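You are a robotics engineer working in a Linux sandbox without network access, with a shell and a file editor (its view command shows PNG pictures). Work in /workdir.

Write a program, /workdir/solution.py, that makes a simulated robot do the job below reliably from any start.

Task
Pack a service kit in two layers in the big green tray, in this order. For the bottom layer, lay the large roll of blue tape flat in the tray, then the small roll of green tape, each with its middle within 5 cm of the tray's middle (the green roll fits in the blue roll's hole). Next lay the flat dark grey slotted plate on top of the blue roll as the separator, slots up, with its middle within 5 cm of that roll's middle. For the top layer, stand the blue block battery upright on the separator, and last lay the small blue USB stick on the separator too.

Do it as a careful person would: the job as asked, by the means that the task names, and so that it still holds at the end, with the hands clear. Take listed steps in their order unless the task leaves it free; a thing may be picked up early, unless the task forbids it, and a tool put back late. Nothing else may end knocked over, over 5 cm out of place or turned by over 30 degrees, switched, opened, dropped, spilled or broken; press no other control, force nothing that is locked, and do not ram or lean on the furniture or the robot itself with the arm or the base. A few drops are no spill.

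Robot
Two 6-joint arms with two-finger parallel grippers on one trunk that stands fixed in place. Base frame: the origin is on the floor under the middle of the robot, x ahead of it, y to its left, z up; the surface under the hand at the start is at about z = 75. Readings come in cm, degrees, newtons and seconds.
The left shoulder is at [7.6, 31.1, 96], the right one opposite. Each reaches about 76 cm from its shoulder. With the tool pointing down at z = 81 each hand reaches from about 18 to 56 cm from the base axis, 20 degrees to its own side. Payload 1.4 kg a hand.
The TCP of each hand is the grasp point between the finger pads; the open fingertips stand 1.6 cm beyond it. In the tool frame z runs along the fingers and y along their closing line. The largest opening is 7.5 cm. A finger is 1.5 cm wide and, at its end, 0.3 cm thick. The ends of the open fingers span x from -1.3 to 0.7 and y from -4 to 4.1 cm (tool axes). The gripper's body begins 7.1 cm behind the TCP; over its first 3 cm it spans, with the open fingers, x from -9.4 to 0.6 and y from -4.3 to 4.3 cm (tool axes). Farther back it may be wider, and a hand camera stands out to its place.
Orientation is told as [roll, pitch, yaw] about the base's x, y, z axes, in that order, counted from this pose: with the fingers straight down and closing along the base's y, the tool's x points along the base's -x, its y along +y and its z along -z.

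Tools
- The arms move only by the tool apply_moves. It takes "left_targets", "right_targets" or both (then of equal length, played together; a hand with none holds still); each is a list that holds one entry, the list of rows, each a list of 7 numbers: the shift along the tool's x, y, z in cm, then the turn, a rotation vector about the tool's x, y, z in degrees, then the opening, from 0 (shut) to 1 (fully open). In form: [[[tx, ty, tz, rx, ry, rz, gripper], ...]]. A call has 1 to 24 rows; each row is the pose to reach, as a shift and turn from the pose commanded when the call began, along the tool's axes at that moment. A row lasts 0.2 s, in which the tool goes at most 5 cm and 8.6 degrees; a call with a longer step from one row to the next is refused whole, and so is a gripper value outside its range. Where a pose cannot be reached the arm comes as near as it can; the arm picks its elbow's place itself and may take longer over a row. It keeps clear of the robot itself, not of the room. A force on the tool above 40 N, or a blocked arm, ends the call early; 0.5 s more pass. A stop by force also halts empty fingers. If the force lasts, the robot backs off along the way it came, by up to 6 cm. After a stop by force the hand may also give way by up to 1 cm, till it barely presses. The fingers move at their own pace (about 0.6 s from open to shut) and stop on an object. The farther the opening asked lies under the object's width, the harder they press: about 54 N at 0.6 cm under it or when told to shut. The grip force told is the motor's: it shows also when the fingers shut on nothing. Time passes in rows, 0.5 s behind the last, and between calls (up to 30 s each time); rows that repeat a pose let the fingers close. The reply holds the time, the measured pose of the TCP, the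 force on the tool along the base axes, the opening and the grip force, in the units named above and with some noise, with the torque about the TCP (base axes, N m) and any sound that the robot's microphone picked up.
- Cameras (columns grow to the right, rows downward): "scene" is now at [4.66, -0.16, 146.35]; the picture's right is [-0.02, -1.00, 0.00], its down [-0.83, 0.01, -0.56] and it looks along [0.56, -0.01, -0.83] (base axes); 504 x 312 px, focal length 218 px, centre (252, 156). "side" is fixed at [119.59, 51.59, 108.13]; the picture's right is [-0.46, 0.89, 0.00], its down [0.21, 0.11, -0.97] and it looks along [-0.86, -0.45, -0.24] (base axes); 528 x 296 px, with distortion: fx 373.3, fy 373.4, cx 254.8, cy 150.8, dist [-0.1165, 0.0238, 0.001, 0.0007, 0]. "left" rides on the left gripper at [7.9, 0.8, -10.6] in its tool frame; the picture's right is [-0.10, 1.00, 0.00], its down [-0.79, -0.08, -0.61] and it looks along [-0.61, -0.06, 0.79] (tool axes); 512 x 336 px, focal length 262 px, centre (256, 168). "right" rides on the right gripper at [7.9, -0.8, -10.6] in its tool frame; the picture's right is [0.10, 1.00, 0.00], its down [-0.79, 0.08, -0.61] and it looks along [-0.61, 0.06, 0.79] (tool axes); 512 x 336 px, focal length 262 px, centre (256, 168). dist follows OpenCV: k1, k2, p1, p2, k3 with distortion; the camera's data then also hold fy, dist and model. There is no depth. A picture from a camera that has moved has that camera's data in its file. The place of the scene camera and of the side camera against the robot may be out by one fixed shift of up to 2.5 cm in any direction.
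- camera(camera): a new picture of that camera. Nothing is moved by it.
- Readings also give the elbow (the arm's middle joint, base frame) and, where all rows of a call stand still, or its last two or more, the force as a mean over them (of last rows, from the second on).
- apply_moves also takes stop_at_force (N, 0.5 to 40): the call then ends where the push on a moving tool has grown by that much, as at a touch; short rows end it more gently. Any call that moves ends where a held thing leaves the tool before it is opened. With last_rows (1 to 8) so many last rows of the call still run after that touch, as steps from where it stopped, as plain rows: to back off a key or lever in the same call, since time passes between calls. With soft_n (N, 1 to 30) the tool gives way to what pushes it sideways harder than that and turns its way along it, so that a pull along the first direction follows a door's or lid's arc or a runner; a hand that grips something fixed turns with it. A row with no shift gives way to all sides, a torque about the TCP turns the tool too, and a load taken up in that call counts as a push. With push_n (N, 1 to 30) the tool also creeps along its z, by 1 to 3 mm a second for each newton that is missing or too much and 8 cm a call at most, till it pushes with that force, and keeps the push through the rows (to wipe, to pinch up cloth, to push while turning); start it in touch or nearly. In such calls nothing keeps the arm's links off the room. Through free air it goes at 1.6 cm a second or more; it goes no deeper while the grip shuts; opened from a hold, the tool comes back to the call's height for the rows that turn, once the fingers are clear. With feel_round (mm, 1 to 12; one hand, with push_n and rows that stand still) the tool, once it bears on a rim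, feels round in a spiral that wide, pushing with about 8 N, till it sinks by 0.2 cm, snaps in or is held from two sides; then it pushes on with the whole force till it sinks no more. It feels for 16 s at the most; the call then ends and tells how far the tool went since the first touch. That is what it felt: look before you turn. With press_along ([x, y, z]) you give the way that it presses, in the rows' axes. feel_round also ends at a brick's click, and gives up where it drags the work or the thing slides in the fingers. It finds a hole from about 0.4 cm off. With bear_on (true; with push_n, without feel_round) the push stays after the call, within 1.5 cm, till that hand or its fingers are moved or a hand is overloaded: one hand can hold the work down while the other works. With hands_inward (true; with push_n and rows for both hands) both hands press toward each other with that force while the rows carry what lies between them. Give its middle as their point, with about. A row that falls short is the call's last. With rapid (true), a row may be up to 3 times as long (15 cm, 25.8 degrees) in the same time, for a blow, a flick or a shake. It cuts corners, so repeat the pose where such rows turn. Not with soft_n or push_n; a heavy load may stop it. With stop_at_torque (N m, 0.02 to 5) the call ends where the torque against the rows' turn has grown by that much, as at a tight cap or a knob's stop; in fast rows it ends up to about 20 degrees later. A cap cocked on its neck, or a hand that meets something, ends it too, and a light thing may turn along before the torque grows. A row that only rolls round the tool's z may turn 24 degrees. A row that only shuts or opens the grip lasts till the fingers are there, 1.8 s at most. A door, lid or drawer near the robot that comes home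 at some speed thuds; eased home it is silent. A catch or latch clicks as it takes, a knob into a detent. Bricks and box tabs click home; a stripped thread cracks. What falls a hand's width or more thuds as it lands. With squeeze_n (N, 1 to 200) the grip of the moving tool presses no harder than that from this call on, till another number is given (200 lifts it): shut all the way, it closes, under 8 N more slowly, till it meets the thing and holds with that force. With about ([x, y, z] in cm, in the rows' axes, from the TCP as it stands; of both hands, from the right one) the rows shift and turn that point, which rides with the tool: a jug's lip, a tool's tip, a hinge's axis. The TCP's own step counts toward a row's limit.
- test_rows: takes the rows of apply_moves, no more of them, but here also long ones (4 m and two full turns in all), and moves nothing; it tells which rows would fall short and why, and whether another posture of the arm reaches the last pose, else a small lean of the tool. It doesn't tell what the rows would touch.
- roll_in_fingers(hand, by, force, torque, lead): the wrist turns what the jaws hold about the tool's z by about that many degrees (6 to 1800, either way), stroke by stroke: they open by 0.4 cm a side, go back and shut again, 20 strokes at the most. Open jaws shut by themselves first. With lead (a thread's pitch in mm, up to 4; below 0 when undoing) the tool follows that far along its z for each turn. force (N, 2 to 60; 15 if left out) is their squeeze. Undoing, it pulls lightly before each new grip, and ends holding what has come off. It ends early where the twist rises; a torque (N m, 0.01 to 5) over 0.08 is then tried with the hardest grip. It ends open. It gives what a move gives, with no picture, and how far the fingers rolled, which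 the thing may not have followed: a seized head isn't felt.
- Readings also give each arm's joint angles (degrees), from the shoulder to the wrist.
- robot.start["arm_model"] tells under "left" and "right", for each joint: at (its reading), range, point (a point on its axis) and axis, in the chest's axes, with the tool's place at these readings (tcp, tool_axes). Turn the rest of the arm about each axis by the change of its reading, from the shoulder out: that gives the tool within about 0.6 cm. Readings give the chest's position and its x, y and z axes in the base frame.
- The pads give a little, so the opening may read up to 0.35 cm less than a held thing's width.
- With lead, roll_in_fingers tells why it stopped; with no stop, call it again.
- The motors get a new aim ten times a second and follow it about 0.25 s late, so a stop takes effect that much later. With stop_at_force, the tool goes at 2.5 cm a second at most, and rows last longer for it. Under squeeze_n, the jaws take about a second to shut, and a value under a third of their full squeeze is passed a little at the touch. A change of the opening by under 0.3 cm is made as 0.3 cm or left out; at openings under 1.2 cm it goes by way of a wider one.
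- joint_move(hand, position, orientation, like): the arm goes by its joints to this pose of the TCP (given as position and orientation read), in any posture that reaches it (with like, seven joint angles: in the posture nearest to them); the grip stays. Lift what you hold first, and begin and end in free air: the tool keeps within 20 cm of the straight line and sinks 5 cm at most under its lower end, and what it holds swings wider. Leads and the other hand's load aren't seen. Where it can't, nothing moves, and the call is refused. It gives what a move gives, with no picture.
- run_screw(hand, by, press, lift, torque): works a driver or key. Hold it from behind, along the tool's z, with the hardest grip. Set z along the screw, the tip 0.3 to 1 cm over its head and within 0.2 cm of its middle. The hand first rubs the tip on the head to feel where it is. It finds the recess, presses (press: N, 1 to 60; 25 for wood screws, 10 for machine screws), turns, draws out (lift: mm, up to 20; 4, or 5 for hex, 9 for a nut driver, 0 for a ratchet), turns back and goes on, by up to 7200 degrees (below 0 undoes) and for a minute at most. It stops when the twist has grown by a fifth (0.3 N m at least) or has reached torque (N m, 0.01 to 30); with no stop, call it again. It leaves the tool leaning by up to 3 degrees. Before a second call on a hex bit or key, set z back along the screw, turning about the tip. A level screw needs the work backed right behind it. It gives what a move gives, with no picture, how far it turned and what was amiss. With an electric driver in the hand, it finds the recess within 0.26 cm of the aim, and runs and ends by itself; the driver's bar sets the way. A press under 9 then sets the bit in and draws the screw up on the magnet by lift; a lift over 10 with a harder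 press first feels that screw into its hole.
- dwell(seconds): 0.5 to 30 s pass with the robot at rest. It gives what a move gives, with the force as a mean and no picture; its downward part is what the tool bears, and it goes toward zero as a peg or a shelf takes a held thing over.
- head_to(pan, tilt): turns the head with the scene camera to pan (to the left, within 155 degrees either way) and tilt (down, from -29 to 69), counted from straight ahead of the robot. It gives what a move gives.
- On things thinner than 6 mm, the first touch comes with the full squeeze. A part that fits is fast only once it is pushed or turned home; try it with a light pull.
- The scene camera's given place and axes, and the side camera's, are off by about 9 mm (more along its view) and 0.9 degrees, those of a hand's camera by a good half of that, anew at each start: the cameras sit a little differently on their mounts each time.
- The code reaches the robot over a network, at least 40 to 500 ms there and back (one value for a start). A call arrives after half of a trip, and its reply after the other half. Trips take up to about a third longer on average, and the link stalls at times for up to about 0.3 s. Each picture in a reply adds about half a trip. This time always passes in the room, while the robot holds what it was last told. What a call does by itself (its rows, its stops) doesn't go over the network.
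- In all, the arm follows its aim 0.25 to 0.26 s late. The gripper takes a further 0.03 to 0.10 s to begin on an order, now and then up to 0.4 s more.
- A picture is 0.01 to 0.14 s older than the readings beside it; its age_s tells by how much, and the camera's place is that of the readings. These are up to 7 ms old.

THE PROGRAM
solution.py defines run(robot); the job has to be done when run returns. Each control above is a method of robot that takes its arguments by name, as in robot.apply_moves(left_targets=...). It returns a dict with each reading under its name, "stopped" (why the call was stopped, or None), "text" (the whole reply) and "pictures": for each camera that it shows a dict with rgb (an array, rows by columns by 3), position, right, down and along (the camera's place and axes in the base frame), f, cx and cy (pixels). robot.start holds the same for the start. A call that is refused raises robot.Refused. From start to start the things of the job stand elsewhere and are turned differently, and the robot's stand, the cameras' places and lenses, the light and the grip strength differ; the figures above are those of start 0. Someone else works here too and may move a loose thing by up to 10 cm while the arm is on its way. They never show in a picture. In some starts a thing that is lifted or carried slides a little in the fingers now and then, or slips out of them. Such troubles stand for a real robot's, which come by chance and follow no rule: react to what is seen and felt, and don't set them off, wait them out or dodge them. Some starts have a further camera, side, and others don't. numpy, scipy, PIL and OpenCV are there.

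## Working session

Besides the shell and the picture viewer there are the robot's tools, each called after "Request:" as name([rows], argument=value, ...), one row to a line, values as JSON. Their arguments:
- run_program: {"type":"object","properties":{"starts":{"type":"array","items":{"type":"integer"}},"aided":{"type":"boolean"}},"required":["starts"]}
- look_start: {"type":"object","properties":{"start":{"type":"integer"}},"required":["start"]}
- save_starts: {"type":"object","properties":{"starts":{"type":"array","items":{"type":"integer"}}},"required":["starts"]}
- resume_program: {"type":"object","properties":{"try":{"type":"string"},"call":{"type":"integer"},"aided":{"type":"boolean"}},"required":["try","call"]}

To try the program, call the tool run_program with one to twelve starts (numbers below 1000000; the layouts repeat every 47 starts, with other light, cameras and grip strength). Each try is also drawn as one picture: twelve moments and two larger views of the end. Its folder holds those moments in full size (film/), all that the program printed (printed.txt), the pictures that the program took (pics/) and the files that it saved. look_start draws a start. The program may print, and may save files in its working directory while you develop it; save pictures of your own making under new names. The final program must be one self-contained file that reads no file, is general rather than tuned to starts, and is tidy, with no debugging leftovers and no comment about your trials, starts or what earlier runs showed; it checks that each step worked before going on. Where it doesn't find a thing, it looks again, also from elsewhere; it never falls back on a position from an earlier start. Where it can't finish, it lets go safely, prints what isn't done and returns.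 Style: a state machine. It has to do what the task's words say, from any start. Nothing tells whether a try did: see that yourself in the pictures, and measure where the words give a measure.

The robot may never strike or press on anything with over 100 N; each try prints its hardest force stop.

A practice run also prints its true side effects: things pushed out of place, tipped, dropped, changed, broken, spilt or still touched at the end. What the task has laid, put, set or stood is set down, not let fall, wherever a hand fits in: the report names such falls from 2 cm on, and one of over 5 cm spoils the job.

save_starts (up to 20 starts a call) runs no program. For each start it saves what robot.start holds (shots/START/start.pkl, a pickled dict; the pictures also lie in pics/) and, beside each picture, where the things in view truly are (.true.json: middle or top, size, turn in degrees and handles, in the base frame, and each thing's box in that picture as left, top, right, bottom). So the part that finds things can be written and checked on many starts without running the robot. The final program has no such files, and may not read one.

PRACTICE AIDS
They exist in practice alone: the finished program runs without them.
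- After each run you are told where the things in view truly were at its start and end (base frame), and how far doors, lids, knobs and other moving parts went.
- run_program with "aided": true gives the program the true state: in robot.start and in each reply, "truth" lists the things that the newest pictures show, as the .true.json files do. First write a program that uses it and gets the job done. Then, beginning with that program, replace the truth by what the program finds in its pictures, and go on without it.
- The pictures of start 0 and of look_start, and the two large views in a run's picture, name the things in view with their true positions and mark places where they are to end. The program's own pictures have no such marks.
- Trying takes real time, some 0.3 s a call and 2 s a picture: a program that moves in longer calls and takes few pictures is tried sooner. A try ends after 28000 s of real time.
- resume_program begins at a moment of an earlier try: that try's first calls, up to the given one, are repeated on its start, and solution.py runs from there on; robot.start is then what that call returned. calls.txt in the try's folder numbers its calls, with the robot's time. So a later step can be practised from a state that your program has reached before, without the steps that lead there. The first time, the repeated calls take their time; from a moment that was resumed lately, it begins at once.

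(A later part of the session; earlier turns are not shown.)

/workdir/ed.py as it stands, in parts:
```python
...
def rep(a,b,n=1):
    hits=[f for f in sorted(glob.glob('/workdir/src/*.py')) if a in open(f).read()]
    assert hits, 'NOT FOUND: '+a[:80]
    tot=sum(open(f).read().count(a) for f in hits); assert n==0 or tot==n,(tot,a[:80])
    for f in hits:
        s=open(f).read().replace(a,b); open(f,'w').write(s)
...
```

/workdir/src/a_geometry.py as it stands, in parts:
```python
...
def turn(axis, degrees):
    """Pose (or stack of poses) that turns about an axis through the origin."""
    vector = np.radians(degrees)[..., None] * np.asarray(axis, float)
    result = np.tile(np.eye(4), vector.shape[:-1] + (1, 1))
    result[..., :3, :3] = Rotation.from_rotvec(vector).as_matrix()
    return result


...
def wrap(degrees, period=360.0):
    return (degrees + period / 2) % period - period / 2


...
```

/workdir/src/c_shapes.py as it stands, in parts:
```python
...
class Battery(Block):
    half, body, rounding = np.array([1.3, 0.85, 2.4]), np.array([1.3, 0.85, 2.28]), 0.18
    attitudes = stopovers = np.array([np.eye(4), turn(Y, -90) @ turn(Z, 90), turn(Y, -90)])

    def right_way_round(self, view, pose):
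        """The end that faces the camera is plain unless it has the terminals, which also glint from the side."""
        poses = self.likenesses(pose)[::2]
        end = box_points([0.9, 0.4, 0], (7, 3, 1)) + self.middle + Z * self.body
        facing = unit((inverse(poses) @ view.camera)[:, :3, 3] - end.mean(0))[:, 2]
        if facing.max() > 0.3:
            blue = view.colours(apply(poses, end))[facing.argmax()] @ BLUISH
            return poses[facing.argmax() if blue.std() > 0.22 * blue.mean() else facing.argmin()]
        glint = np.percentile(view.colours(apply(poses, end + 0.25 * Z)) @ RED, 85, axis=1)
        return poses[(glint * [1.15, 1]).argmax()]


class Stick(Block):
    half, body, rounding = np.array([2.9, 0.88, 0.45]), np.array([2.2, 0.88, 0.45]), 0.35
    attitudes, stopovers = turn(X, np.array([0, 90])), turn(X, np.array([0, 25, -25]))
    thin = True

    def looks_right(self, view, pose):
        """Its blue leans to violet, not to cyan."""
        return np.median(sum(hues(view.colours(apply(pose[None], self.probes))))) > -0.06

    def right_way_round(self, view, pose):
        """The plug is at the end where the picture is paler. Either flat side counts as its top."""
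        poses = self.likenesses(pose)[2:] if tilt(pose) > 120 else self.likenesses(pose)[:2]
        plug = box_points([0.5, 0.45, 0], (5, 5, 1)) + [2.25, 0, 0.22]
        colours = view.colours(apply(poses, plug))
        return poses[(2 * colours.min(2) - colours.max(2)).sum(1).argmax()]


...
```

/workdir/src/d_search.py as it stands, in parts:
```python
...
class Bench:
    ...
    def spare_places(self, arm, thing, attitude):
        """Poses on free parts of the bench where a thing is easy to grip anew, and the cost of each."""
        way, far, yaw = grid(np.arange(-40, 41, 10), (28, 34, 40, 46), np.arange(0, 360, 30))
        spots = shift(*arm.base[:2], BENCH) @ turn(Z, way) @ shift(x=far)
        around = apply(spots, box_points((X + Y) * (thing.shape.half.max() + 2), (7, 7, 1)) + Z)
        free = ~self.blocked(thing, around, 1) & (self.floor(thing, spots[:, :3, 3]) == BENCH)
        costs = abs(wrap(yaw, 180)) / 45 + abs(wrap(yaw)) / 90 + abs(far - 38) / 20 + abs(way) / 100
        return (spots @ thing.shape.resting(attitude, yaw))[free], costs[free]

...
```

```bash
cd /workdir && cat src/e_arm.py src/z_dev.py; cat build.sh exp3.py t22.py
```

```text
# ------------------------------------------------------------------------------------ the robot

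class Setback(Exception):
    """A step did not work out."""


class Arm:
    """One arm with its gripper and camera.

    Poses that go in and out are true ones. The readings differ from them by offsets of the
    joints, which the camera's pictures reveal bit by bit.
    """

    def __init__(self, robot, side):
        self.robot, self.side, self.base = robot, side, ARM_BASE[side]
        mirror = MIRROR[side]
        self.rest = shift(26, -42 * mirror, 100) @ hand_pose(-25 * mirror, 0)
        self.calibration = Calibration(spread=[0.3, 0.3, 0.5, 2.2, 1.2, 2.2, 0.15],
                                       drift=[0, 0, 0, 0.35, 0.45, 0.1, 0.3])
        self.zeroed = jacobian(side, shift(42, -30 * mirror, 85) @ DOWN)[3:]
        mount = shift(7.95, -0.79 * mirror, -10.63) @ turn(Z, 90 - 5.6 * mirror) @ turn(X, -37.75)
        self.note(robot.start)
        self.aim, self.opening = self.reading, FULL_OPENING
        view = View(robot.start["pictures"][side], mount, Calibration([0.4, 0.4, 0.4, 0.5, 0.5, 0.5]))
        self.mount = fit(view, Fingers(self.width), np.eye(4), np.zeros(6)).camera
        self.gains = white_balance(robot.start["pictures"][side])
        self.camera_body = np.vstack([np.linspace([1, 0, -12], [7, 0, -11], 6),
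                                      apply(self.mount, box_points([1.2, 1.2, 1.2], (3, 3, 3)) - Z)])

    def note(self, reply):
        self.reading = shift(*reply[f"{self.side}_position"])
        self.reading[:3, :3] = Rotation.from_euler("xyz", reply[f"{self.side}_orientation"], degrees=True).as_matrix()
        self.reading = self.reading @ DOWN
        self.width = reply[f"{self.side}_grip_width"]
        self.elbow = np.array(reply[f"{self.side}_elbow"])

    def offsets(self):
        """The joints' offsets, and the shift with which the readings are right ahead of the arm."""
        joints, sag = np.split(self.calibration.errors, [6])
        return joints, shift(*(sag * Z - self.zeroed @ joints))

    @property
    def tool(self):
        joints, moved = self.offsets()
        return moved @ tool_at(self.side, joints_for(self.side, self.reading)[0] + joints)

    def joints(self, tools):
        """Joint readings for true tool poses, and the reach that is left over."""
        offsets, moved = self.offsets()
        joints, reach = joints_for(self.side, inverse(moved) @ tools)
        return joints - offsets, reach

    def slack(self, tools):
        """Roughly how far tool poses lie inside what the arm can reach."""
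        joints, reach = self.joints(tools)
        to_limit = np.minimum(joints - JOINT_RANGE[:, 0], JOINT_RANGE[:, 1] - joints).min(-1)
        return np.minimum(reach, to_limit / 4)

    def check_reach(self, tool):
        if self.slack(tool) < -0.4:
            raise Setback(f"the {self.side} arm does not reach there")

    def outline(self, opening):
        """Points on fingers, gripper and camera in the tool frame, for one opening or a stack."""
        line = np.vstack([np.linspace(*pair, 4) for side in (FINGER_FRONT, FINGER_BACK) for pair in zip(side, side[1:])])
        fingers = [finger_points(line, opening, sign) for sign in (-1, 1)]
        rigid = np.vstack([GRIPPER_BODY, self.camera_body])
        return np.concatenate(fingers + [np.broadcast_to(rigid, np.shape(opening) + rigid.shape)], -2)

    def pause(self):
        """Wait till the arm has stopped swaying."""
        self.note(self.robot.dwell(seconds=0.8))

    def view(self):
        self.pause()
        tool = self.tool
        effect = np.c_[jacobian(self.side, self.reading), np.eye(6)[:, 5]]
        effect[3:, :6] -= self.zeroed
        picture = self.robot.camera(camera=self.side)["pictures"][self.side]
        view = View(picture, tool @ self.mount, self.calibration, effect, tool[:3, 3])
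        view.rgb *= self.gains
        for sign in (-1, 1):
            view.hide(apply(tool, finger_points(np.vstack([FINGER_FRONT, FINGER_BACK]), self.width, sign)))
        view.hide(apply(tool, box_points([5, 6, 0.5]) + [-4.4, 0, -7.1]))
        return view

    def follow(self, aims, **options):
        """Send poses, given as the readings count them, as rows."""
        for first in range(0, len(aims), 24):
            part = aims[first:first + 24]
            steps = [difference(np.eye(4), inverse(self.aim) @ aim) for aim in part]
            rows = [[*step[3:].tolist(), *step[:3].tolist(), float(self.opening / FULL_OPENING)] for step in steps]
            reply = self.robot.apply_moves(**{f"{self.side}_targets": [rows]}, **options)
            self.note(reply)
            miss = difference(self.reading, part[-1])
            astray = length(miss[:3]) > 10 or length(miss[3:]) > 4.5
            trouble = reply["stopped"] or astray and "it does not follow its aim"
            self.aim = self.reading if trouble or "out of reach" in reply["text"] else part[-1]
            if trouble:
                raise Setback(f"the {self.side} arm: {trouble}")

    def trace(self, aims, pace):
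        """Go along a path of aims, starting and ending gently, by up to pace cm a row."""
        aims = np.concatenate([self.aim[None], aims])
        steps = np.array([difference(*pair) for pair in zip(aims, aims[1:])])
        rows = np.cumsum(np.r_[0, np.maximum(length(steps[:, 3:]), length(steps[:, :3]) / 2) / pace + 1e-6])
        progress = np.sin(np.linspace(0, np.pi / 2, 2 + int(rows[-1] * np.pi / 2))[1:]) ** 2
        marks = np.interp(progress * rows[-1], rows, np.arange(len(aims))) - 1e-9
        self.follow([nudge(steps[int(k)] * (k % 1), aims[int(k), :3, 3]) @ aims[int(k)] for k in marks] + [aims[-1]])

    def glide(self, tools, pace=2.0):
        """Go straight to a pose, or through a stack of poses."""
        self.trace(tool_at(self.side, self.joints(tools.reshape(-1, 4, 4))[0]), pace)

    def raised(self, tools, points, height):
        """Tool poses lifted till some points of theirs are at a height, and drawn in to stay in reach."""
        tools = shift(z=np.maximum(height - apply(tools, points)[..., 2].min(-1), 0)) @ tools
        inward = unit((self.base - tools[..., :3, 3]) * [1, 1, 0])
        return shift(*(inward.T * 1.1 * np.maximum(1 - self.joints(tools)[1], 0))) @ tools

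    def travel(self, goal, height, cargo=np.empty((0, 3))):
        """Rise, swing over by the joints with hand and cargo above a height, and go down to a pose."""
        self.check_reach(goal)
        points = np.vstack([self.outline(self.width), cargo])
        rise, drop = (self.raised(end, points, height - np.array([7, 5, 2.5, 0])) for end in (self.tool, goal))
        if rise[-1, 2, 3] > self.tool[2, 3] + 0.5:
            self.glide(rise[rise[:, 2, 3] > self.tool[2, 3] + 0.5])
        way = tool_at(self.side, np.linspace(*self.joints(np.array([rise[-1], drop[-1]]))[0], 16) + self.offsets()[0])
        self.glide(self.raised(self.offsets()[1] @ way[1:], points, height), pace=3.8)
        if drop[-1, 2, 3] > goal[2, 3]:
            self.glide(np.array([*drop[drop[:, 2, 3] > goal[2, 3] + 0.5][::-1], goal]))

    def settle(self, goal, tolerance=0.12):
        """Bring the tool to a pose nearby by aiming beyond it as far as the soft joints fall short."""
        self.check_reach(goal)
        for attempt in range(5):
            miss = difference(self.tool, goal)
            if length(miss[3:] * [1, 1, 0.6]) < tolerance and length(miss[:3]) < 1.2:
                break
            aim = nudge(miss * (0.8 if attempt else 1), self.aim[:3, 3]) @ self.aim
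            beyond = aim[:3, 3] - self.reading[:3, 3] - miss[3:]
            self.trace((shift(*(np.clip(beyond, -1.8, 1.8) - beyond)) @ aim)[None], pace=1.0)
        if length((goal - self.tool)[:3, 3]) > 0.9:
            raise Setback(f"the {self.side} hand is held up")

    def touch_down(self, goal, beyond=1.2):
        """Lower the tool along the vertical through a pose till it stalls; tells how far above it."""
        heights = [self.tool[2, 3]]
        while heights[-1] > goal[2, 3] - beyond:
            aside = np.clip(0.4 * (goal - self.tool)[:2, 3], -0.08, 0.08)
            self.follow([shift(*aside, -0.2) @ self.aim])
            heights.append(self.tool[2, 3])
            past_friction = len(heights) > 3 and heights[0] - heights[-1] > 0.15 or len(heights) > 8
            patience = 2 if heights[-1] < goal[2, 3] + 0.5 else 5
            if past_friction and heights[-patience - 1:][0] - heights[-1] < 0.12:
                break
        return heights[-1] - goal[2, 3]

    def grip(self, opening, **options):
        self.opening = min(opening, FULL_OPENING)
        self.follow([self.aim] * 4, **options)


class Head:
    def __init__(self, robot, arms):
        self.robot, self.arms = robot, arms
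        self.calibration = Calibration([0.7, 0.7, 0.7, 1.5, 1.5, 1.5])
        self.gains = white_balance(robot.start["pictures"]["scene"])
        self.pan, self.aligned = None, False

    def align(self, error):
        """Shift the camera by its last unknown error, and keep it there."""
        errors = self.calibration.errors + np.r_[0, 0, 0, error]
        self.calibration = Calibration(np.full(6, 0.01))
        self.calibration.errors, self.aligned = errors, True

    def view(self, pan=0):
        if pan != self.pan:
            self.robot.head_to(pan=pan, tilt=54)
            self.pan = pan
        picture = self.robot.camera(camera="scene")["pictures"]["scene"]
        camera = np.eye(4)
        camera[:3] = np.transpose([picture[key] for key in ("right", "down", "along", "position")])
        view = View(picture, nudge(self.calibration.errors, camera[:3, 3]) @ camera, self.calibration)
        view.rgb *= self.gains
        for arm in self.arms:
            wrist = apply(arm.tool, [[-FINGER_OFFSET, 0, -8], [-FINGER_OFFSET, 0, -HAND_LINK - WRIST_LINK]])
            joints = np.vstack([wrist, arm.elbow, arm.base])
            for link in zip(joints, joints[1:]):
                view.hide(np.vstack([end + box_points([3, 3, 3]) for end in link]))
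            for part in np.split(apply(arm.tool, arm.outline(arm.width)), [-len(arm.camera_body)]):
                view.hide(part)
        return view


# ---- DEV ONLY
import pickle as _pk, traceback as _tb, builtins as _b, time as _time
np.set_printoptions(precision=2, suppress=True, linewidth=220)
_L=[]; _REC=[]; _TR={}; _J=[None]; _N=[0]
_TN={'masking tape':'blue roll','insulating tape':'green roll','memory tray':'slotted plate','pass tray':'green tray','block battery':'battery','usb stick':'USB stick'}
def _log(*a): _L.append(f'[{_N[0]}] '+' '.join(f'{x:.2f}' if isinstance(x,float) else str(x) for x in a))
_P={}
def print(*a): _log('PRINT',*a); k=''.join(c for c in str(a[0]) if not c.isdigit()).replace('stopped: stopped in row','')[:90]; _P[k]=_P.get(k,0)+1
class _R:
    def __init__(s,r): s.r=r; s.start=r.start; s.Refused=r.Refused; s._t(r.start); _REC.append(('start',{},s._slim(r.start)))
    def _slim(s,r): return {k:v for k,v in r.items() if k not in('left','right','scene','side')}
    def _t(s,r):
        for t in r.get('truth') or []:
            if t['name'] in _TN: _TR[_TN[t['name']]]=t
    def __getattr__(s,n):
        def f(**k):
            _N[0]+=1
            try: r=getattr(s.r,n)(**k)
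            except s.Refused as e: _REC.append((n,k,str(e))); raise
            s._t(r); _REC.append((n,k,s._slim(r)))
            if r.get('stopped'): _log('STOP',r['stopped'],r['left_position'],r['right_position'],r['left_grip_width'],r['right_grip_width'])
            return r
        return f
def _cmp(name,P):
    t=_TR.get(name)
    if P is None: return 'None'
    return f"{P[:3,3]} yaw {bearing(P[:3,0]):.0f} tilt {tilt(P):.0f}"+(f" ERR {P[:3,3]-t['centre']} yaw {wrap(bearing(P[:3,0])-t['yaw']):.0f} truetilt {t.get('tilt')}" if t else '')
def _wrap(c,n,after):
    g=getattr(c,n) if isinstance(c,type) else c[n]
    def f(*a,**k):
        r=g(*a,**k); after(r,*a,**k); return r
    setattr(c,n,f) if isinstance(c,type) else c.__setitem__(n,f)
_F=[]; _DS=[]
def _keep(kind,v,name,g,radius):
    _DS.append(dict(radius=radius,n=_N[0],kind=kind,name=name,camera=v.camera.copy(),effect=v.effect,pivot=v.pivot,doubt=v.doubt.copy(),clear=np.packbits(v.clear),guesses=list(g),truth=dict(_TR),tool=_J[0].arm.tool,known={t.name:(t.pose,t.packed,t.handled) for t in [_J[0].bench.tray]+_J[0].bench.kit}))
def _before(c,n,before):
    g=getattr(c,n) if isinstance(c,type) else c[n]
    def f(*a,**k):
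        before(*a,**k); return g(*a,**k)
    setattr(c,n,f) if isinstance(c,type) else c.__setitem__(n,f)
_before(Bench,'search',lambda b,v,t,g,r,*a,**k:_keep('rest',v,t.name,[g],r))
_before(globals(),'best_fit',lambda v,sh,tr,*a,**k:k['calibrate'] or _keep('held',v,_J[0].thing.name,[tr[0][0]],0))
def _bf(r,v,sh,tr,*a,**k):
    _F[:]=[f'{r.support:.2f}/{r.seen:.1f}/{ColourMatch(v,sh).scores((v.camera@inverse(r.camera)@r.pose)[None])[0]:.2f}/{r.errors@inverse(v.doubt)@r.errors:.0f}' if r else 'none']
    if not k['calibrate']: _log('  heldfit',_F[0],*(['d',difference(tr[0][0],r.pose),_cmp(_J[0].thing.name,r.pose)] if r else []))
_wrap(globals(),'best_fit',_bf)
_wrap(Bench,'locate',lambda r,b,v,t,g,*a,**k:_log('  measure','head' if len(v.doubt)==6 else 'hand',t.name,r,_F[0],_cmp(t.name,t.pose) if r else g[:3,3]))
_wrap(Bench,'search',lambda r,b,v,t,g,*a,**k:len(v.doubt)==6 and t.name!='green tray' and _log('  measure head',t.name,r is not None,_F[0],_cmp(t.name,r)))
_wrap(Bench,'confirm',lambda r,b,v,t:_log('  confirm',t.name,r,_F[0],_cmp(t.name,t.pose)))
_pt=(lambda r,b,a,t:r and _log('  tug cost',float(r.cost),r.start[:3,3],r.drag[:3,3],'lean',float(180-tilt(r.start)),a.joints(r.start)[0]))
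_wrap(Arm,'settle',lambda r,a,*x,**k:_log('  settle',(x[0]-a.tool)[:3,3]))
_wrap(Arm,'touch_down',lambda r,a,g,*x,**k:_log('  touch',difference(g,a.tool)))
_wrap(Arm,'grip',lambda r,a,*x,**k:_log('  grip',float(a.opening),a.width))
def _pm(r,b,a,t,*x,**k):
    if r is None: return _log('  plan none')
    T=t.pose@r.grip.approach; _log('  plan',a.side,'cost',float(r.cost),'lean',float(180-tilt(T)),'w',float(r.grip.width),'open',float(r.grip.opening),'skew',float(length(difference(r.grip.approach,r.grip.hold)[:3])),'q',a.joints(T)[0],a.joints(r.goal@r.grip.hold)[0],'place',r.place[:3,3])
_wrap(Job,'plan',lambda r,j:_pm(j.moves[0],j.bench,j.arm,j.thing) if r is State.GRASP else _pt(j.stroke,j.bench,j.arm,j.thing))
def _state(n):
    g=getattr(Job,n)
    def f(s): _log(n.upper(),s.thing.name); return g(s)
    setattr(Job,n,f)
for _s in State:
    if _s is not State.DONE: _state(_s.name.lower())
def run(robot):
    t0=_time.process_time()
    try:
        _J[0]=Job(_R(robot)); _J[0].run()
        for a in _J[0].arms: _log('cal',a.calibration.errors)
        for t in _J[0].bench.known(): _log('final',t.name,_cmp(t.name,t.pose))
    except Exception: _log(_tb.format_exc()); _b.print('CRASH',_tb.format_exc()[-500:])
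    finally:
        _b.print(' | '.join(f'{n}x {k}' for k,n in _P.items()))
        _log('cpu',_time.process_time()-t0)
        open('log.txt','w').write('\n'.join(_L)+'\n'); _pk.dump(_REC,open('rec.pkl','wb')); _pk.dump(_DS,open('ds.pkl','wb'))
#!/bin/bash
cd /workdir
if [ "$1" = final ]; then cat src/[a-y]_*.py > solution.py; else cat src/[a-z]_*.py $1 > solution.py; fi
python3 -c "import solution" && wc -l solution.py

# ---- EXPERIMENT: let things go in mid-carry
_DROP={}
_WHICH=['battery','USB stick']
_follow=Arm.follow
def _follow2(s,aims,**o):
    j=_J[0]
    if j is not None and j.held is not None and s is j.arm and j.thing.name in _WHICH:
        rng=np.random.default_rng(int(abs(j.bench.tray.pose[0,3])*1000)+len(j.thing.name))
        d=_DROP.setdefault(j.thing.name,[int(rng.choice([0,1,1,1,1,2,3])),rng.uniform(.25,1)])
        d[0]-=1
        if d[0]==-1:
            k=max(1,int(len(aims)*d[1]))
            _follow(s,aims[:k]); s.opening=min(s.width+.9,7.5); _follow(s,[s.aim]*3); s.opening=0; _follow(s,[s.aim]*3)
            _log('DROPPED at',s.tool[:3,3]); raise Setback('DROP')
    _follow(s,aims,**o)
Arm.follow=_follow2
# offline: plan sequences for fallen things
import sys
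src=open('t14.py').read().split("if __name__")[0]; exec(src)
k=int(sys.argv[1]); rng=np.random.default_rng(int(sys.argv[2]))
for it in range(int(sys.argv[3])):
    s=rng.integers(36); j,b,t,a=scene(s,k); t.handled=True; j.thing=t; j.arm=a
    att=rng.integers(len(t.shape.attitudes)) if k==3 else int(rng.random()<.15)
    while True:
        f=rng.uniform(0,float(sys.argv[4])); p=t.pose[:3,3]*(1-f)+f*b.plate.pose[:3,3]+rng.normal(0,3,3); p[2]=b.floor(t,p[None])[0]
        P=shift(*p)@t.shape.resting(t.shape.attitudes[att],rng.uniform(0,360))
        if b.distance(apply(P,box_points(t.shape.half,(5,5,5))),t).min()>-.05: break
    t.pose=P; out=f'{s} att{att} z{p[2]:.1f} wall {TRAY.distance(apply(inverse(b.tray.pose),p[None]))[0]:.1f} r{length(p-a.base):.0f}:'
    for step in range(5):
        j.arm=j.arm_for(t.pose); j.park=lambda *a:0; j.look_at=lambda p:0; b.locate=lambda *a:0
        try: c=j.stroke if j.plan() is State.TUG else j.moves[0]
        except Setback: out+=' NONE'; break
        arm=j.arm
        if isinstance(c,Stroke): out+=f' tug{arm.side[0]} {c.cost:.1f}'; t.pose=c.drag@t.pose; continue
        T=t.pose@c.grip.approach; U=c.goal@c.grip.hold
        out+=f" {'MOVE' if c.base else 'relay'}{arm.side[0]} {c.cost:.1f} (room {b.distance(apply(T,arm.outline(c.grip.opening)),t,*b.under(t)).min():.1f})"
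        if c.base: break
        t.pose=b.below(t,c.goal); t.set_down=True; out+=f't{tilt(t.pose):.0f}'
    print(out,flush=True)
```

```bash
cd /workdir && cat ed.py && python3 - <<'E'
from ed import *
rep("attitudes = stopovers = np.array([np.eye(4), turn(Y, -90) @ turn(Z, 90), turn(Y, -90)])","attitudes = stopovers = np.array([np.eye(4), turn(X, 90), turn(X, 90) @ turn(Z, 90)])")
rep("(28, 34, 40, 46)","(28, 34, 40)")
rep("costs = abs(wrap(yaw, 180)) / 45 + abs(wrap(yaw)) / 90 + abs(far - 38) / 20 + abs(way) / 100","costs = abs(wrap(yaw, 180)) / 30 + abs(far - 36) / 20 + abs(way) / 100")
E
./build.sh && (time python3 t22.py 3 1 30 .2) 2>&1 | tail -40
```

```text
import glob
def rep(a,b,n=1):
    hits=[f for f in sorted(glob.glob('/workdir/src/*.py')) if a in open(f).read()]
    assert hits, 'NOT FOUND: '+a[:80]
    tot=sum(open(f).read().count(a) for f in hits); assert n==0 or tot==n,(tot,a[:80])
    for f in hits:
        s=open(f).read().replace(a,b); open(f,'w').write(s)
def between(a,b,new):
    hits=[f for f in sorted(glob.glob('/workdir/src/*.py')) if a in open(f).read()]; assert len(hits)==1,(hits,a)
    s=open(hits[0]).read(); assert s.count(a)==1,a; i=s.index(a); j=s.index(b,i+len(a)) if b else len(s); open(hits[0],'w').write(s[:i]+new+s[j:])
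1631 solution.py
17 att1 z75.0 wall 10.5 r52: tugr 7.2 MOVEr 5.5 (room 3.1)
9 att2 z75.0 wall 4.6 r52: tugr 10.8 tugr 7.3 MOVEr 4.6 (room 2.3)
29 att0 z75.0 wall 12.2 r48: MOVEr 1.4 (room 3.9)
32 att0 z75.0 wall 11.7 r46: MOVEr 1.4 (room 6.9)
26 att2 z75.0 wall 13.6 r53: MOVEr 7.7 (room 6.2)
15 att1 z75.0 wall 9.4 r62: MOVEr 8.3 (room 1.0)
15 att0 z75.0 wall 5.8 r60: MOVEr 3.3 (room 2.6)
7 att1 z75.0 wall 7.2 r52: MOVEr 6.0 (room 2.2)
1 att0 z75.0 wall 5.1 r61: MOVEr 1.9 (room 2.1)
12 att0 z75.0 wall 2.7 r48: MOVEr 4.2 (room 0.8)
22 att0 z75.0 wall 8.8 r57: MOVEr 1.2 (room 3.7)
16 att0 z75.0 wall 10.6 r52: MOVEr 1.2 (room 6.0)
12 att2 z75.0 wall 3.4 r52: MOVEr 6.7 (room 1.7)
34 att2 z75.0 wall 9.2 r52: MOVEr 6.9 (room 5.5)
31 att2 z75.0 wall 21.6 r51: MOVEr 6.3 (room 5.3)
1 att2 z75.0 wall 10.5 r61: relayr 10.0 (room 1.8)t90 MOVEr 11.8 (room 1.0)
21 att0 z75.0 wall 8.1 r51: MOVEr 1.3 (room 3.3)
31 att2 z75.0 wall 11.4 r48: MOVEr 8.3 (room 2.8)
27 att2 z75.0 wall 11.7 r38: MOVEr 7.2 (room 8.5)
6 att2 z75.0 wall 1.8 r55: relayr 11.6 (room 1.4)t90 MOVEr 4.4 (room 2.4)
7 att1 z75.0 wall 11.6 r49: tugr 6.2 MOVEr 4.5 (room 2.5)
5 att0 z75.0 wall 24.3 r55: MOVEr 2.3 (room 17.0)
4 att2 z75.0 wall 3.2 r64: tugr 10.9 MOVEr 7.6 (room 4.3)
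35 att2 z75.0 wall 8.9 r49: MOVEr 5.0 (room 5.5)
32 att1 z75.0 wall 8.8 r45: MOVEr 4.3 (room 5.7)
3 att2 z75.0 wall 23.9 r51: MOVEr 4.7 (room 10.9)
33 att0 z75.0 wall 5.5 r52: MOVEr 1.5 (room 2.5)
21 att1 z75.0 wall 3.1 r53: MOVEr 4.9 (room 1.8)
24 att2 z75.0 wall 3.5 r54: relayr 10.7 (room 1.9)t90 MOVEr 4.1 (room 13.7)
0 att0 z75.0 wall 17.9 r53: MOVEr 2.2 (room 6.9)

real	4m5.349s
user	4m7.828s
sys	0m9.058s
```

```bash
cd /workdir && (time python3 t22.py 4 2 30 .2) 2>&1 | tail -40; cat t14.py
```

```text
30 att0 z75.0 wall 6.1 r55: MOVEr 1.8 (room 2.3)
9 att1 z75.0 wall 8.5 r65: tugr 16.2 tugr 14.1 tugr 12.3 tugr 11.2 tugr 10.1
24 att0 z75.0 wall 11.2 r61: MOVEr 3.2 (room 3.8)
24 att0 z75.0 wall 10.8 r61: MOVEr 3.2 (room 3.7)
8 att0 z75.0 wall 11.0 r59: MOVEr 2.6 (room 7.2)
16 att0 z75.0 wall 2.2 r66: MOVEr 4.6 (room 0.8)
18 att0 z75.0 wall 6.3 r62: MOVEr 4.0 (room 1.2)
1 att0 z75.0 wall 3.4 r63: MOVEr 4.2 (room 1.2)
28 att1 z75.0 wall 8.3 r62: tugr 13.4 tugr 12.3 tugr 11.1 tugr 10.0 tugr 9.1
21 att0 z75.0 wall 8.1 r70: MOVEr 5.6 (room 1.1)
6 att0 z75.0 wall 19.4 r71: tugr 4.4 MOVEr 2.8 (room 4.9)
18 att0 z75.0 wall 10.0 r59: MOVEr 2.2 (room 5.1)
18 att1 z75.0 wall 10.2 r60: tugr 13.0 tugr 11.9 tugr 10.8 tugr 9.9 tugr 9.0
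3 att0 z75.0 wall 23.3 r66: MOVEr 2.5 (room 16.6)
10 att0 z75.0 wall 10.9 r60: MOVEr 1.8 (room 6.3)
2 att0 z75.0 wall 6.9 r71: tugr 7.1 MOVEr 4.2 (room 3.1)
18 att0 z75.0 wall 8.8 r57: MOVEr 1.6 (room 3.4)
16 att0 z75.0 wall 0.3 r61: MOVEr 5.7 (room 0.8)
22 att0 z75.0 wall 15.8 r59: MOVEr 2.3 (room 7.5)
6 att0 z75.0 wall 12.8 r65: MOVEr 3.8 (room 3.4)
5 att0 z75.0 wall 11.9 r72: tugr 4.9 MOVEr 2.9 (room 9.8)
33 att0 z75.0 wall 4.2 r62: tugr 6.8 MOVEr 3.3 (room 1.8)
33 att0 z75.0 wall 3.6 r59: MOVEr 3.6 (room 1.6)
14 att0 z75.0 wall 17.1 r63: MOVEr 3.0 (room 13.0)
6 att0 z75.0 wall 14.0 r65: MOVEr 2.9 (room 6.7)
18 att0 z75.0 wall 14.4 r59: MOVEr 2.1 (room 8.4)
24 att0 z75.0 wall 14.0 r63: MOVEr 2.4 (room 8.1)
26 att1 z75.0 wall 1.5 r63: tugr 13.9 tugr 12.6 tugr 11.6 tugr 10.4 tugr 9.5
35 att0 z75.0 wall 6.8 r61: MOVEr 2.1 (room 2.7)
16 att0 z75.0 wall 1.9 r66: tugr 5.1 MOVEr 2.6 (room 1.9)

real	3m44.263s
user	3m38.035s
sys	0m7.442s
import sys
exec(open('devlib.py').read())
def scene(s,upto):
    d=pickle.load(open(f'shots/{s}/start.pkl','rb')); tr=truth(s)
    class R:
        start=d
        def head_to(s,**k): pass
        def camera(s,camera): return d
    j=Job(R()); b=j.bench
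    for t in [b.tray]+b.kit: t.pose=[p for n,p in tr.items() if NAMES[n] is t.shape][0]
    b.note_clutter(j.head.view())
    for t in b.kit[:upto]:
        p,c=b.places(t); t.pose=p[np.broadcast_to(c,len(p)).argmin()]; t.packed=True
    return j,b,b.kit[upto],j.arms[1]
def desc(b,a,t,T,op):
    P=apply(T,a.outline(op)); return f'lean {180-tilt(T):.0f} q{a.joints(T)[0][[2,4,5]].round()} room {b.distance(P,t).min():.1f} clut {b.in_clutter(P).sum()}'
if __name__=='__main__':
  for s in map(int,sys.argv[2:]):
    j,b,t,a=scene(s,int(sys.argv[1])); t0=time.time(); m=plan_move(b,a,t); t1=time.time(); k=cheapest(*(plan_tug(b,a,t,w) for w in circle(12))) if not m or m.cost>4.5 else None
    print(s,f'{t1-t0:.1f}s/{time.time()-t1:.1f}s', m and f'MOVE {m.cost:.1f} {"" if m.base else "RELAY "}w{m.grip.width:.1f} sk{length(difference(m.grip.approach,m.grip.hold)[:3]):.0f} '+desc(b,a,t,t.pose@m.grip.approach,m.grip.opening), k and f'TUG {k.cost:.1f} {k.drag[:2,3].round(1)} '+desc(b,a,t,k.start,0.) or '')
```

```bash
cd /workdir && python3 - <<'E'
from ed import *
rep("turn(X, np.array([0, 25, -25]))","turn(X, np.array([0, 45, -45]))")
E
./build.sh && sed 's/int(rng.random()<.15)/1/' t22.py > t22b.py && (time python3 t22b.py 4 2 5 .2) 2>&1 | tail -40
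```

```text
1631 solution.py
30 att1 z75.0 wall 20.7 r61: relayr 12.2 (room 15.0)t90 relayr 15.6 (room 17.2)t90 relayr 15.6 (room 17.2)t90 relayr 15.6 (room 17.2)t90 relayr 15.6 (room 17.2)t90
9 att1 z75.0 wall 13.5 r69: tugr 15.4 relayr 11.5 (room 3.8)t90 relayr 15.5 (room 6.4)t90 relayr 15.5 (room 7.8)t90 relayr 15.5 (room 7.8)t90
9 att1 z75.0 wall 7.3 r64: relayr 11.9 (room 2.1)t90 relayr 15.6 (room 13.7)t90 relayr 15.6 (room 12.4)t90 relayr 15.6 (room 12.4)t90 relayr 15.6 (room 12.4)t90
5 att1 z75.0 wall 10.3 r69: tugr 14.3 relayr 11.8 (room 9.1)t90 relayr 15.7 (room 16.1)t90 relayr 15.7 (room 20.1)t90 relayr 15.7 (room 20.1)t90
24 att1 z75.0 wall 5.1 r57: relayr 11.6 (room 1.5)t90 relayr 15.6 (room 5.0)t90 relayr 15.6 (room 5.0)t90 relayr 15.6 (room 5.0)t90 relayr 15.6 (room 5.0)t90

real	1m16.791s
user	1m17.776s
sys	0m2.438s
```

```bash
cd /workdir && python3 - <<'E'
from ed import *
rep("turn(X, np.array([0, 45, -45]))","turn(X, np.array([0, 43, -43]))")
E
./build.sh && (time python3 t22b.py 4 2 2 .2) 2>&1 | tail -40
```

```text
1631 solution.py
30 att1 z75.0 wall 20.7 r61: tugr 12.7 relayr 10.6 (room 13.8)t0 MOVEr 1.4 (room 17.2)
9 att1 z75.0 wall 13.5 r69: tugr 15.9 relayr 12.1 (room 3.8)t0 MOVEr 1.5 (room 6.3)

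real	0m39.462s
user	0m40.977s
sys	0m1.541s
```

Request:
run_program(starts=[49,50,51,66,70,79,52,53,75,77,80,81], aided=true)

```text
start 49: the program ran to its end; ended at 362 s after 248 calls; force stops 0; side effects: none; picture: runs/015_start49/film.png
truly, at the start (base frame, cm): masking tape middle [71.8, 30.5, 76.2], turned -115.0 degrees; pass crate top [48.1, 3.7, 75.4], turned -8.0 degrees; insulating tape middle [43.3, 33.9, 75.9], turned 29.0 degrees; memory tray middle [42.8, -23.3, 75.5], turned 88.0 degrees; block battery middle [56.7, -35.1, 77.4], turned 127.0 degrees; usb stick middle [73.7, -20.7, 75.4], turned 179.0 degrees; pass tray middle [48.1, 3.7, 78.5], turned -8.0 degrees
truly, at the end (base frame, cm): masking tape middle [46.1, 2.0, 76.6], turned -140.0 degrees; pass crate top [48.1, 3.7, 75.4], turned -8.0 degrees; insulating tape middle [46.3, 2.3, 76.3], turned -10.0 degrees; memory tray middle [46.9, 1.6, 78.4], turned 54.0 degrees; block battery middle [50.2, 3.1, 81.3], turned -126.0 degrees; usb stick middle [49.3, -0.4, 79.4], turned -173.0 degrees; bench brush middle [65.0, -38.0, 76.7], turned -90.0 degrees
truly, parts that move: parts scale tare button slides from 0 (shut) to 2 (open) mm: -0 at the start, -0 to -0 on the way, -0 at the end
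1x blue roll, grasp: it is no longer where it was

start 50: the program ran to its end; ended at 391 s after 245 calls; force stops 0; side effects: none; picture: runs/015_start50/film.png
truly, at the start (base frame, cm): masking tape middle [63.8, 45.2, 76.2], turned -76.0 degrees; pass crate top [50.1, 4.7, 75.4], turned 12.0 degrees; insulating tape middle [43.4, 34.0, 75.9], turned 26.0 degrees; memory tray middle [39.9, -37.8, 75.5], turned -157.0 degrees; block battery middle [54.1, -35.0, 77.4], turned -93.0 degrees; usb stick middle [75.4, -32.1, 75.4], turned 87.0 degrees; pass tray middle [50.1, 4.7, 78.5], turned 12.0 degrees; bench brush middle [65.0, -38.0, 76.7], turned -90.0 degrees
truly, at the end (base frame, cm): masking tape middle [48.5, 3.2, 76.6], turned -127.0 degrees; pass crate top [50.1, 4.7, 75.4], turned 12.0 degrees; insulating tape middle [48.3, 3.7, 76.3], turned -15.0 degrees; memory tray middle [49.2, 2.8, 78.4], turned -167.0 degrees; block battery middle [51.6, 5.3, 81.3], turned -46.0 degrees; usb stick middle [49.9, 0.2, 79.4], turned 123.0 degrees

start 51: the program ran to its end; ended at 465 s after 289 calls; force stops 0; side effects: none; picture: runs/015_start51/film.png
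truly, at the start (base frame, cm): masking tape middle [60.9, 39.4, 76.2], turned 88.0 degrees; pass crate top [51.0, 12.0, 75.4], turned 177.0 degrees; insulating tape middle [44.9, 48.3, 75.9], turned 2.0 degrees; memory tray middle [43.7, -30.5, 75.5], turned 163.0 degrees; block battery middle [63.8, -9.7, 77.4], turned -35.0 degrees; usb stick middle [74.5, -9.9, 75.4], turned 97.0 degrees; pass tray middle [51.0, 12.0, 78.5], turned 177.0 degrees
truly, at the end (base frame, cm): masking tape middle [48.5, 10.7, 76.6], turned 27.0 degrees; pass crate top [51.0, 12.0, 75.4], turned 177.0 degrees; insulating tape middle [48.0, 10.4, 76.3], turned -46.0 degrees; memory tray middle [48.8, 10.3, 78.4], turned -123.0 degrees; block battery middle [51.0, 10.7, 81.3], turned -25.0 degrees; usb stick middle [47.0, 8.8, 79.4], turned 151.0 degrees; bench brush middle [60.0, -33.0, 76.7], turned -90.0 degrees; lot book middle [60.5, -47.0, 75.3], turned -90.0 degrees
truly, parts that move: parts scale tare button slides from 0 (shut) to 2 (open) mm: -0 at the start, -0 to -0 on the way, -0 at the end

start 66: the program ran to its end; ended at 512 s after 328 calls; force stops 0; side effects: none; picture: runs/015_start66/film.png
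truly, at the start (base frame, cm): masking tape middle [56.5, 42.2, 76.2], turned -84.0 degrees; pass crate top [57.2, 10.0, 75.4], turned -12.0 degrees; insulating tape middle [39.1, 46.5, 75.9], turned -36.0 degrees; memory tray middle [41.1, -31.3, 75.5], turned 132.0 degrees; block battery middle [54.7, -12.5, 77.4], turned -174.0 degrees; usb stick middle [71.3, -13.5, 75.4], turned 134.0 degrees; pass tray middle [57.2, 10.0, 78.5], turned -12.0 degrees; bench brush middle [65.0, -33.0, 76.7], turned -90.0 degrees
truly, at the end (base frame, cm): masking tape middle [56.4, 8.1, 76.6], turned -94.0 degrees; pass crate top [57.2, 10.0, 75.4], turned -12.0 degrees; insulating tape middle [56.5, 8.5, 76.3], turned -93.0 degrees; memory tray middle [56.3, 7.8, 78.4], turned -131.0 degrees; block battery middle [57.2, 11.3, 81.3], turned -129.0 degrees; usb stick middle [57.8, 4.7, 79.4], turned 91.0 degrees
truly, parts that move: parts scale tare button slides from 0 (shut) to 2 (open) mm: -0 at the start, -0 to -0 on the way, -0 at the end
1x USB stick, verify: it is not seen to lie as it should

start 70: the program ran to its end; ended at 492 s after 258 calls; force stops 0; side effects: none; picture: runs/015_start70/film.png
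truly, at the start (base frame, cm): masking tape middle [56.6, 38.5, 76.2], turned 90.0 degrees; pass crate top [47.0, 10.0, 75.4], turned -90.0 degrees; insulating tape middle [41.7, 49.9, 75.9], turned -111.0 degrees; memory tray middle [43.8, -27.5, 75.5], turned 94.0 degrees; block battery middle [54.6, -16.6, 77.4], turned -146.0 degrees; usb stick middle [68.1, -6.8, 75.4], turned 150.0 degrees; pass tray middle [47.0, 10.0, 78.5], turned -90.0 degrees
truly, at the end (base frame, cm): masking tape middle [45.8, 8.2, 76.6], turned 45.0 degrees; pass crate top [47.0, 10.0, 75.4], turned -90.0 degrees; insulating tape middle [45.9, 8.6, 76.3], turned -173.0 degrees; memory tray middle [46.1, 8.2, 78.4], turned 30.0 degrees; block battery middle [46.5, 10.5, 81.3], turned -150.0 degrees; usb stick middle [68.1, -6.8, 75.4], turned 150.0 degrees; pass tray middle [47.0, 10.0, 78.5], turned -90.0 degrees
1x blue roll, grasp: it is no longer where it was | 15x USB stick, plan: there is no way to get at it | 1x Not done: the USB stick is not packed.

start 79: the program ran to its end; ended at 367 s after 242 calls; force stops 0; side effects: none; picture: runs/015_start79/film.png
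truly, at the start (base frame, cm): masking tape middle [53.7, 43.6, 76.2], turned 136.0 degrees; pass crate top [42.0, 9.7, 75.4], turned 1.0 degrees; insulating tape middle [36.6, 40.5, 75.9], turned 1.0 degrees; memory tray middle [35.9, -43.8, 75.5], turned -167.0 degrees; block battery middle [44.8, -17.8, 77.4], turned 92.0 degrees; usb stick middle [71.0, -10.0, 75.4], turned 45.0 degrees; pass tray middle [42.0, 9.7, 78.5], turned 1.0 degrees; bench brush middle [60.0, -38.0, 76.7], turned -90.0 degrees
truly, at the end (base frame, cm): masking tape middle [40.2, 8.0, 76.6], turned 75.0 degrees; pass crate top [42.0, 9.7, 75.4], turned 1.0 degrees; insulating tape middle [39.7, 7.8, 76.3], turned -51.0 degrees; memory tray middle [40.2, 7.6, 78.4], turned -114.0 degrees; block battery middle [42.3, 8.4, 81.3], turned 157.0 degrees; usb stick middle [40.3, 5.6, 79.4], turned -2.0 degrees; bench brush middle [60.0, -38.0, 76.7], turned -90.0 degrees; lot book middle [60.5, -52.0, 75.3], turned -90.0 degrees; pass tray middle [42.0, 9.7, 78.5], turned 1.0 degrees
truly, parts that move: parts scale tare button slides from 0 (shut) to 2 (open) mm: -0 at the start, -0 to -0 on the way, -0 at the end
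1x green roll, grasp: it is no longer where it was

start 52: the program ran to its end; ended at 353 s after 239 calls; force stops 0; side effects: none; picture: runs/015_start52/film.png
truly, at the start (base frame, cm): masking tape middle [57.9, 39.9, 76.2], turned -128.0 degrees; pass crate top [51.4, 10.5, 75.4], turned 178.0 degrees; insulating tape middle [37.9, 35.0, 75.9], turned 84.0 degrees; memory tray middle [41.4, -31.6, 75.5], turned 176.0 degrees; block battery middle [55.0, -28.3, 77.4], turned -157.0 degrees; usb stick middle [73.6, -16.6, 75.4], turned -21.0 degrees; pass tray middle [51.4, 10.5, 78.5], turned 178.0 degrees
truly, at the end (base frame, cm): masking tape middle [50.1, 9.2, 76.6], turned -154.0 degrees; pass crate top [51.4, 10.5, 75.4], turned 178.0 degrees; insulating tape middle [50.2, 9.7, 76.3], turned 52.0 degrees; memory tray middle [50.2, 8.7, 78.4], turned -129.0 degrees; block battery middle [52.5, 9.3, 81.3], turned -130.0 degrees; usb stick middle [48.5, 8.8, 79.4], turned 98.0 degrees
truly, parts that move: parts scale tare button slides from 0 (shut) to 2 (open) mm: -0 at the start, -0 to -0 on the way, -0 at the end
1x USB stick, verify: it is not seen to lie as it should

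start 53: the program ran to its end; ended at 970 s after 551 calls; force stops 0; side effects: none; picture: runs/015_start53/film.png
truly, at the start (base frame, cm): masking tape middle [56.3, 32.7, 76.2], turned -84.0 degrees; pass crate top [37.0, 5.0, 75.4], turned -90.0 degrees; insulating tape middle [35.0, 31.2, 75.9], turned 114.0 degrees; memory tray middle [38.6, -32.2, 75.5], turned -130.0 degrees; block battery middle [54.6, -12.8, 77.4], turned 103.0 degrees; usb stick middle [67.9, -16.3, 75.4], turned 87.0 degrees; pass tray middle [37.0, 5.0, 78.5], turned -90.0 degrees; bench brush middle [55.0, -38.0, 76.7], turned -90.0 degrees
truly, at the end (base frame, cm): masking tape middle [37.3, 5.0, 76.6], turned -131.0 degrees; pass crate top [37.0, 5.0, 75.4], turned -90.0 degrees; insulating tape middle [37.0, 4.7, 76.3], turned 67.0 degrees; memory tray middle [37.5, 4.1, 78.4], turned -134.0 degrees; block battery middle [37.8, 1.7, 81.3], turned 46.0 degrees; usb stick middle [40.4, 2.9, 79.4], turned 115.0 degrees; bench brush middle [55.0, -38.0, 76.7], turned -90.0 degrees; lot book middle [55.5, -52.0, 75.3], turned -90.0 degrees; pass tray middle [37.0, 5.0, 78.5], turned -90.0 degrees
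truly, parts that move: parts scale tare button slides from 0 (shut) to 2 (open) mm: -0 at the start, -0 to -0 on the way, -0 at the end
1x blue roll, carry: the left arm: stopped in row  (left hand): the held thing left the tool; | 1x battery, verify: it is not seen to lie as it should | 1x USB stick, inspect: the left arm: it does not follow its aim

start 75: the program ran to its end; ended at 390 s after 280 calls; force stops 0; side effects: none; picture: runs/015_start75/film.png
truly, at the start (base frame, cm): masking tape middle [57.6, 29.5, 76.2], turned 27.0 degrees; pass crate top [46.3, -4.2, 75.4], turned 1.0 degrees; insulating tape middle [36.6, 31.5, 75.9], turned 27.0 degrees; memory tray middle [40.8, -44.8, 75.5], turned -136.0 degrees; block battery middle [53.8, -23.1, 77.4], turned -117.0 degrees; usb stick middle [62.2, -24.4, 75.4], turned 37.0 degrees; pass tray middle [46.3, -4.2, 78.5], turned 1.0 degrees; bench brush middle [60.0, -43.0, 76.7], turned -90.0 degrees
truly, at the end (base frame, cm): masking tape middle [46.8, -4.2, 76.6], turned -2.0 degrees; pass crate top [46.3, -4.2, 75.4], turned 1.0 degrees; insulating tape middle [47.1, -4.0, 76.3], turned -30.0 degrees; memory tray middle [46.3, -4.6, 78.4], turned -147.0 degrees; block battery middle [47.9, -1.6, 81.3], turned -148.0 degrees; usb stick middle [45.2, -6.8, 79.4], turned -32.0 degrees; bench brush middle [60.0, -43.0, 76.7], turned -90.0 degrees; lot book middle [60.5, -57.0, 75.3], turned -90.0 degrees
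truly, parts that move: parts scale tare button slides from 0 (shut) to 2 (open) mm: -0 at the start, -0 to -0 on the way, -0 at the end
2x USB stick, set_down: the slotted plate is not where it was

start 77: the program ran to its end; ended at 456 s after 251 calls; force stops 0; side effects: none; picture: runs/015_start77/film.png
truly, at the start (base frame, cm): masking tape middle [56.7, 34.0, 76.2], turned -177.0 degrees; pass crate top [45.6, 8.0, 75.4], turned -8.0 degrees; insulating tape middle [31.1, 42.3, 75.9], turned -169.0 degrees; memory tray middle [40.4, -34.9, 75.5], turned -103.0 degrees; block battery middle [52.8, -12.2, 77.4], turned 9.0 degrees; usb stick middle [65.8, -25.5, 75.4], turned 53.0 degrees; pass tray middle [45.6, 8.0, 78.5], turned -8.0 degrees
truly, at the end (base frame, cm): masking tape middle [43.3, 6.4, 76.6], turned 146.0 degrees; pass crate top [45.6, 8.0, 75.4], turned -8.0 degrees; insulating tape middle [42.9, 6.3, 76.3], turned 141.0 degrees; memory tray middle [43.9, 5.9, 78.4], turned -121.0 degrees; block battery middle [43.8, 9.4, 81.3], turned -34.0 degrees; usb stick middle [43.5, 3.4, 79.4], turned -9.0 degrees; bench brush middle [60.0, -38.0, 76.7], turned -90.0 degrees; lot book middle [60.5, -52.0, 75.3], turned -90.0 degrees
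1x blue roll, grasp: it is no longer where it was

start 80: the program ran to its end; ended at 438 s after 264 calls; force stops 0; side effects: none; picture: runs/015_start80/film.png
truly, at the start (base frame, cm): masking tape middle [54.8, 36.8, 76.2], turned 109.0 degrees; pass crate top [42.0, 5.0, 75.4], turned -90.0 degrees; insulating tape middle [40.5, 32.7, 75.9], turned -73.0 degrees; memory tray middle [36.1, -35.2, 75.5], turned 150.0 degrees; block battery middle [54.6, -18.3, 77.4], turned -126.0 degrees; usb stick middle [65.5, -16.7, 75.4], turned 85.0 degrees; pass tray middle [42.0, 5.0, 78.5], turned -90.0 degrees; bench brush middle [60.0, -38.0, 76.7], turned -90.0 degrees
truly, at the end (base frame, cm): masking tape middle [42.4, 5.0, 76.6], turned 62.0 degrees; pass crate top [42.0, 5.0, 75.4], turned -90.0 degrees; insulating tape middle [42.1, 4.7, 76.3], turned -104.0 degrees; memory tray middle [42.2, 4.5, 78.4], turned -133.0 degrees; block battery middle [42.7, 7.9, 81.3], turned -132.0 degrees; usb stick middle [40.6, 3.3, 79.4], turned 92.0 degrees; bench brush middle [60.0, -38.0, 76.7], turned -90.0 degrees; lot book middle [60.5, -52.0, 75.3], turned -90.0 degrees
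1x slotted plate, carry: the right arm: stopped in row  (right hand): the held thing left the | 1x battery, grasp: the fingers did not get hold of it | 1x USB stick, verify: it is not seen to lie as it should

start 81: the program ran to its end; ended at 358 s after 219 calls; force stops 0; side effects: none; picture: runs/015_start81/film.png
truly, at the start (base frame, cm): masking tape middle [56.1, 41.8, 76.2], turned -116.0 degrees; pass crate top [45.1, 11.0, 75.4], turned 20.0 degrees; insulating tape middle [33.6, 42.7, 75.9], turned 125.0 degrees; memory tray middle [38.8, -31.0, 75.5], turned -155.0 degrees; block battery middle [53.4, -20.9, 77.4], turned -87.0 degrees; usb stick middle [63.9, -13.9, 75.4], turned -133.0 degrees; pass tray middle [45.1, 11.0, 78.5], turned 20.0 degrees; bench brush middle [60.0, -33.0, 76.7], turned -90.0 degrees
truly, at the end (base frame, cm): masking tape middle [43.4, 9.1, 76.6], turned -156.0 degrees; pass crate top [45.1, 11.0, 75.4], turned 20.0 degrees; insulating tape middle [42.9, 9.0, 76.3], turned 69.0 degrees; memory tray middle [43.9, 9.0, 78.4], turned -161.0 degrees; block battery middle [46.2, 11.7, 81.3], turned -39.0 degrees; usb stick middle [41.3, 7.2, 79.4], turned -117.0 degrees; bench brush middle [60.0, -33.0, 76.7], turned -90.0 degrees; lot book middle [60.5, -47.0, 75.3], turned -90.0 degrees; pass tray middle [45.1, 11.0, 78.5], turned 20.0 degrees
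```

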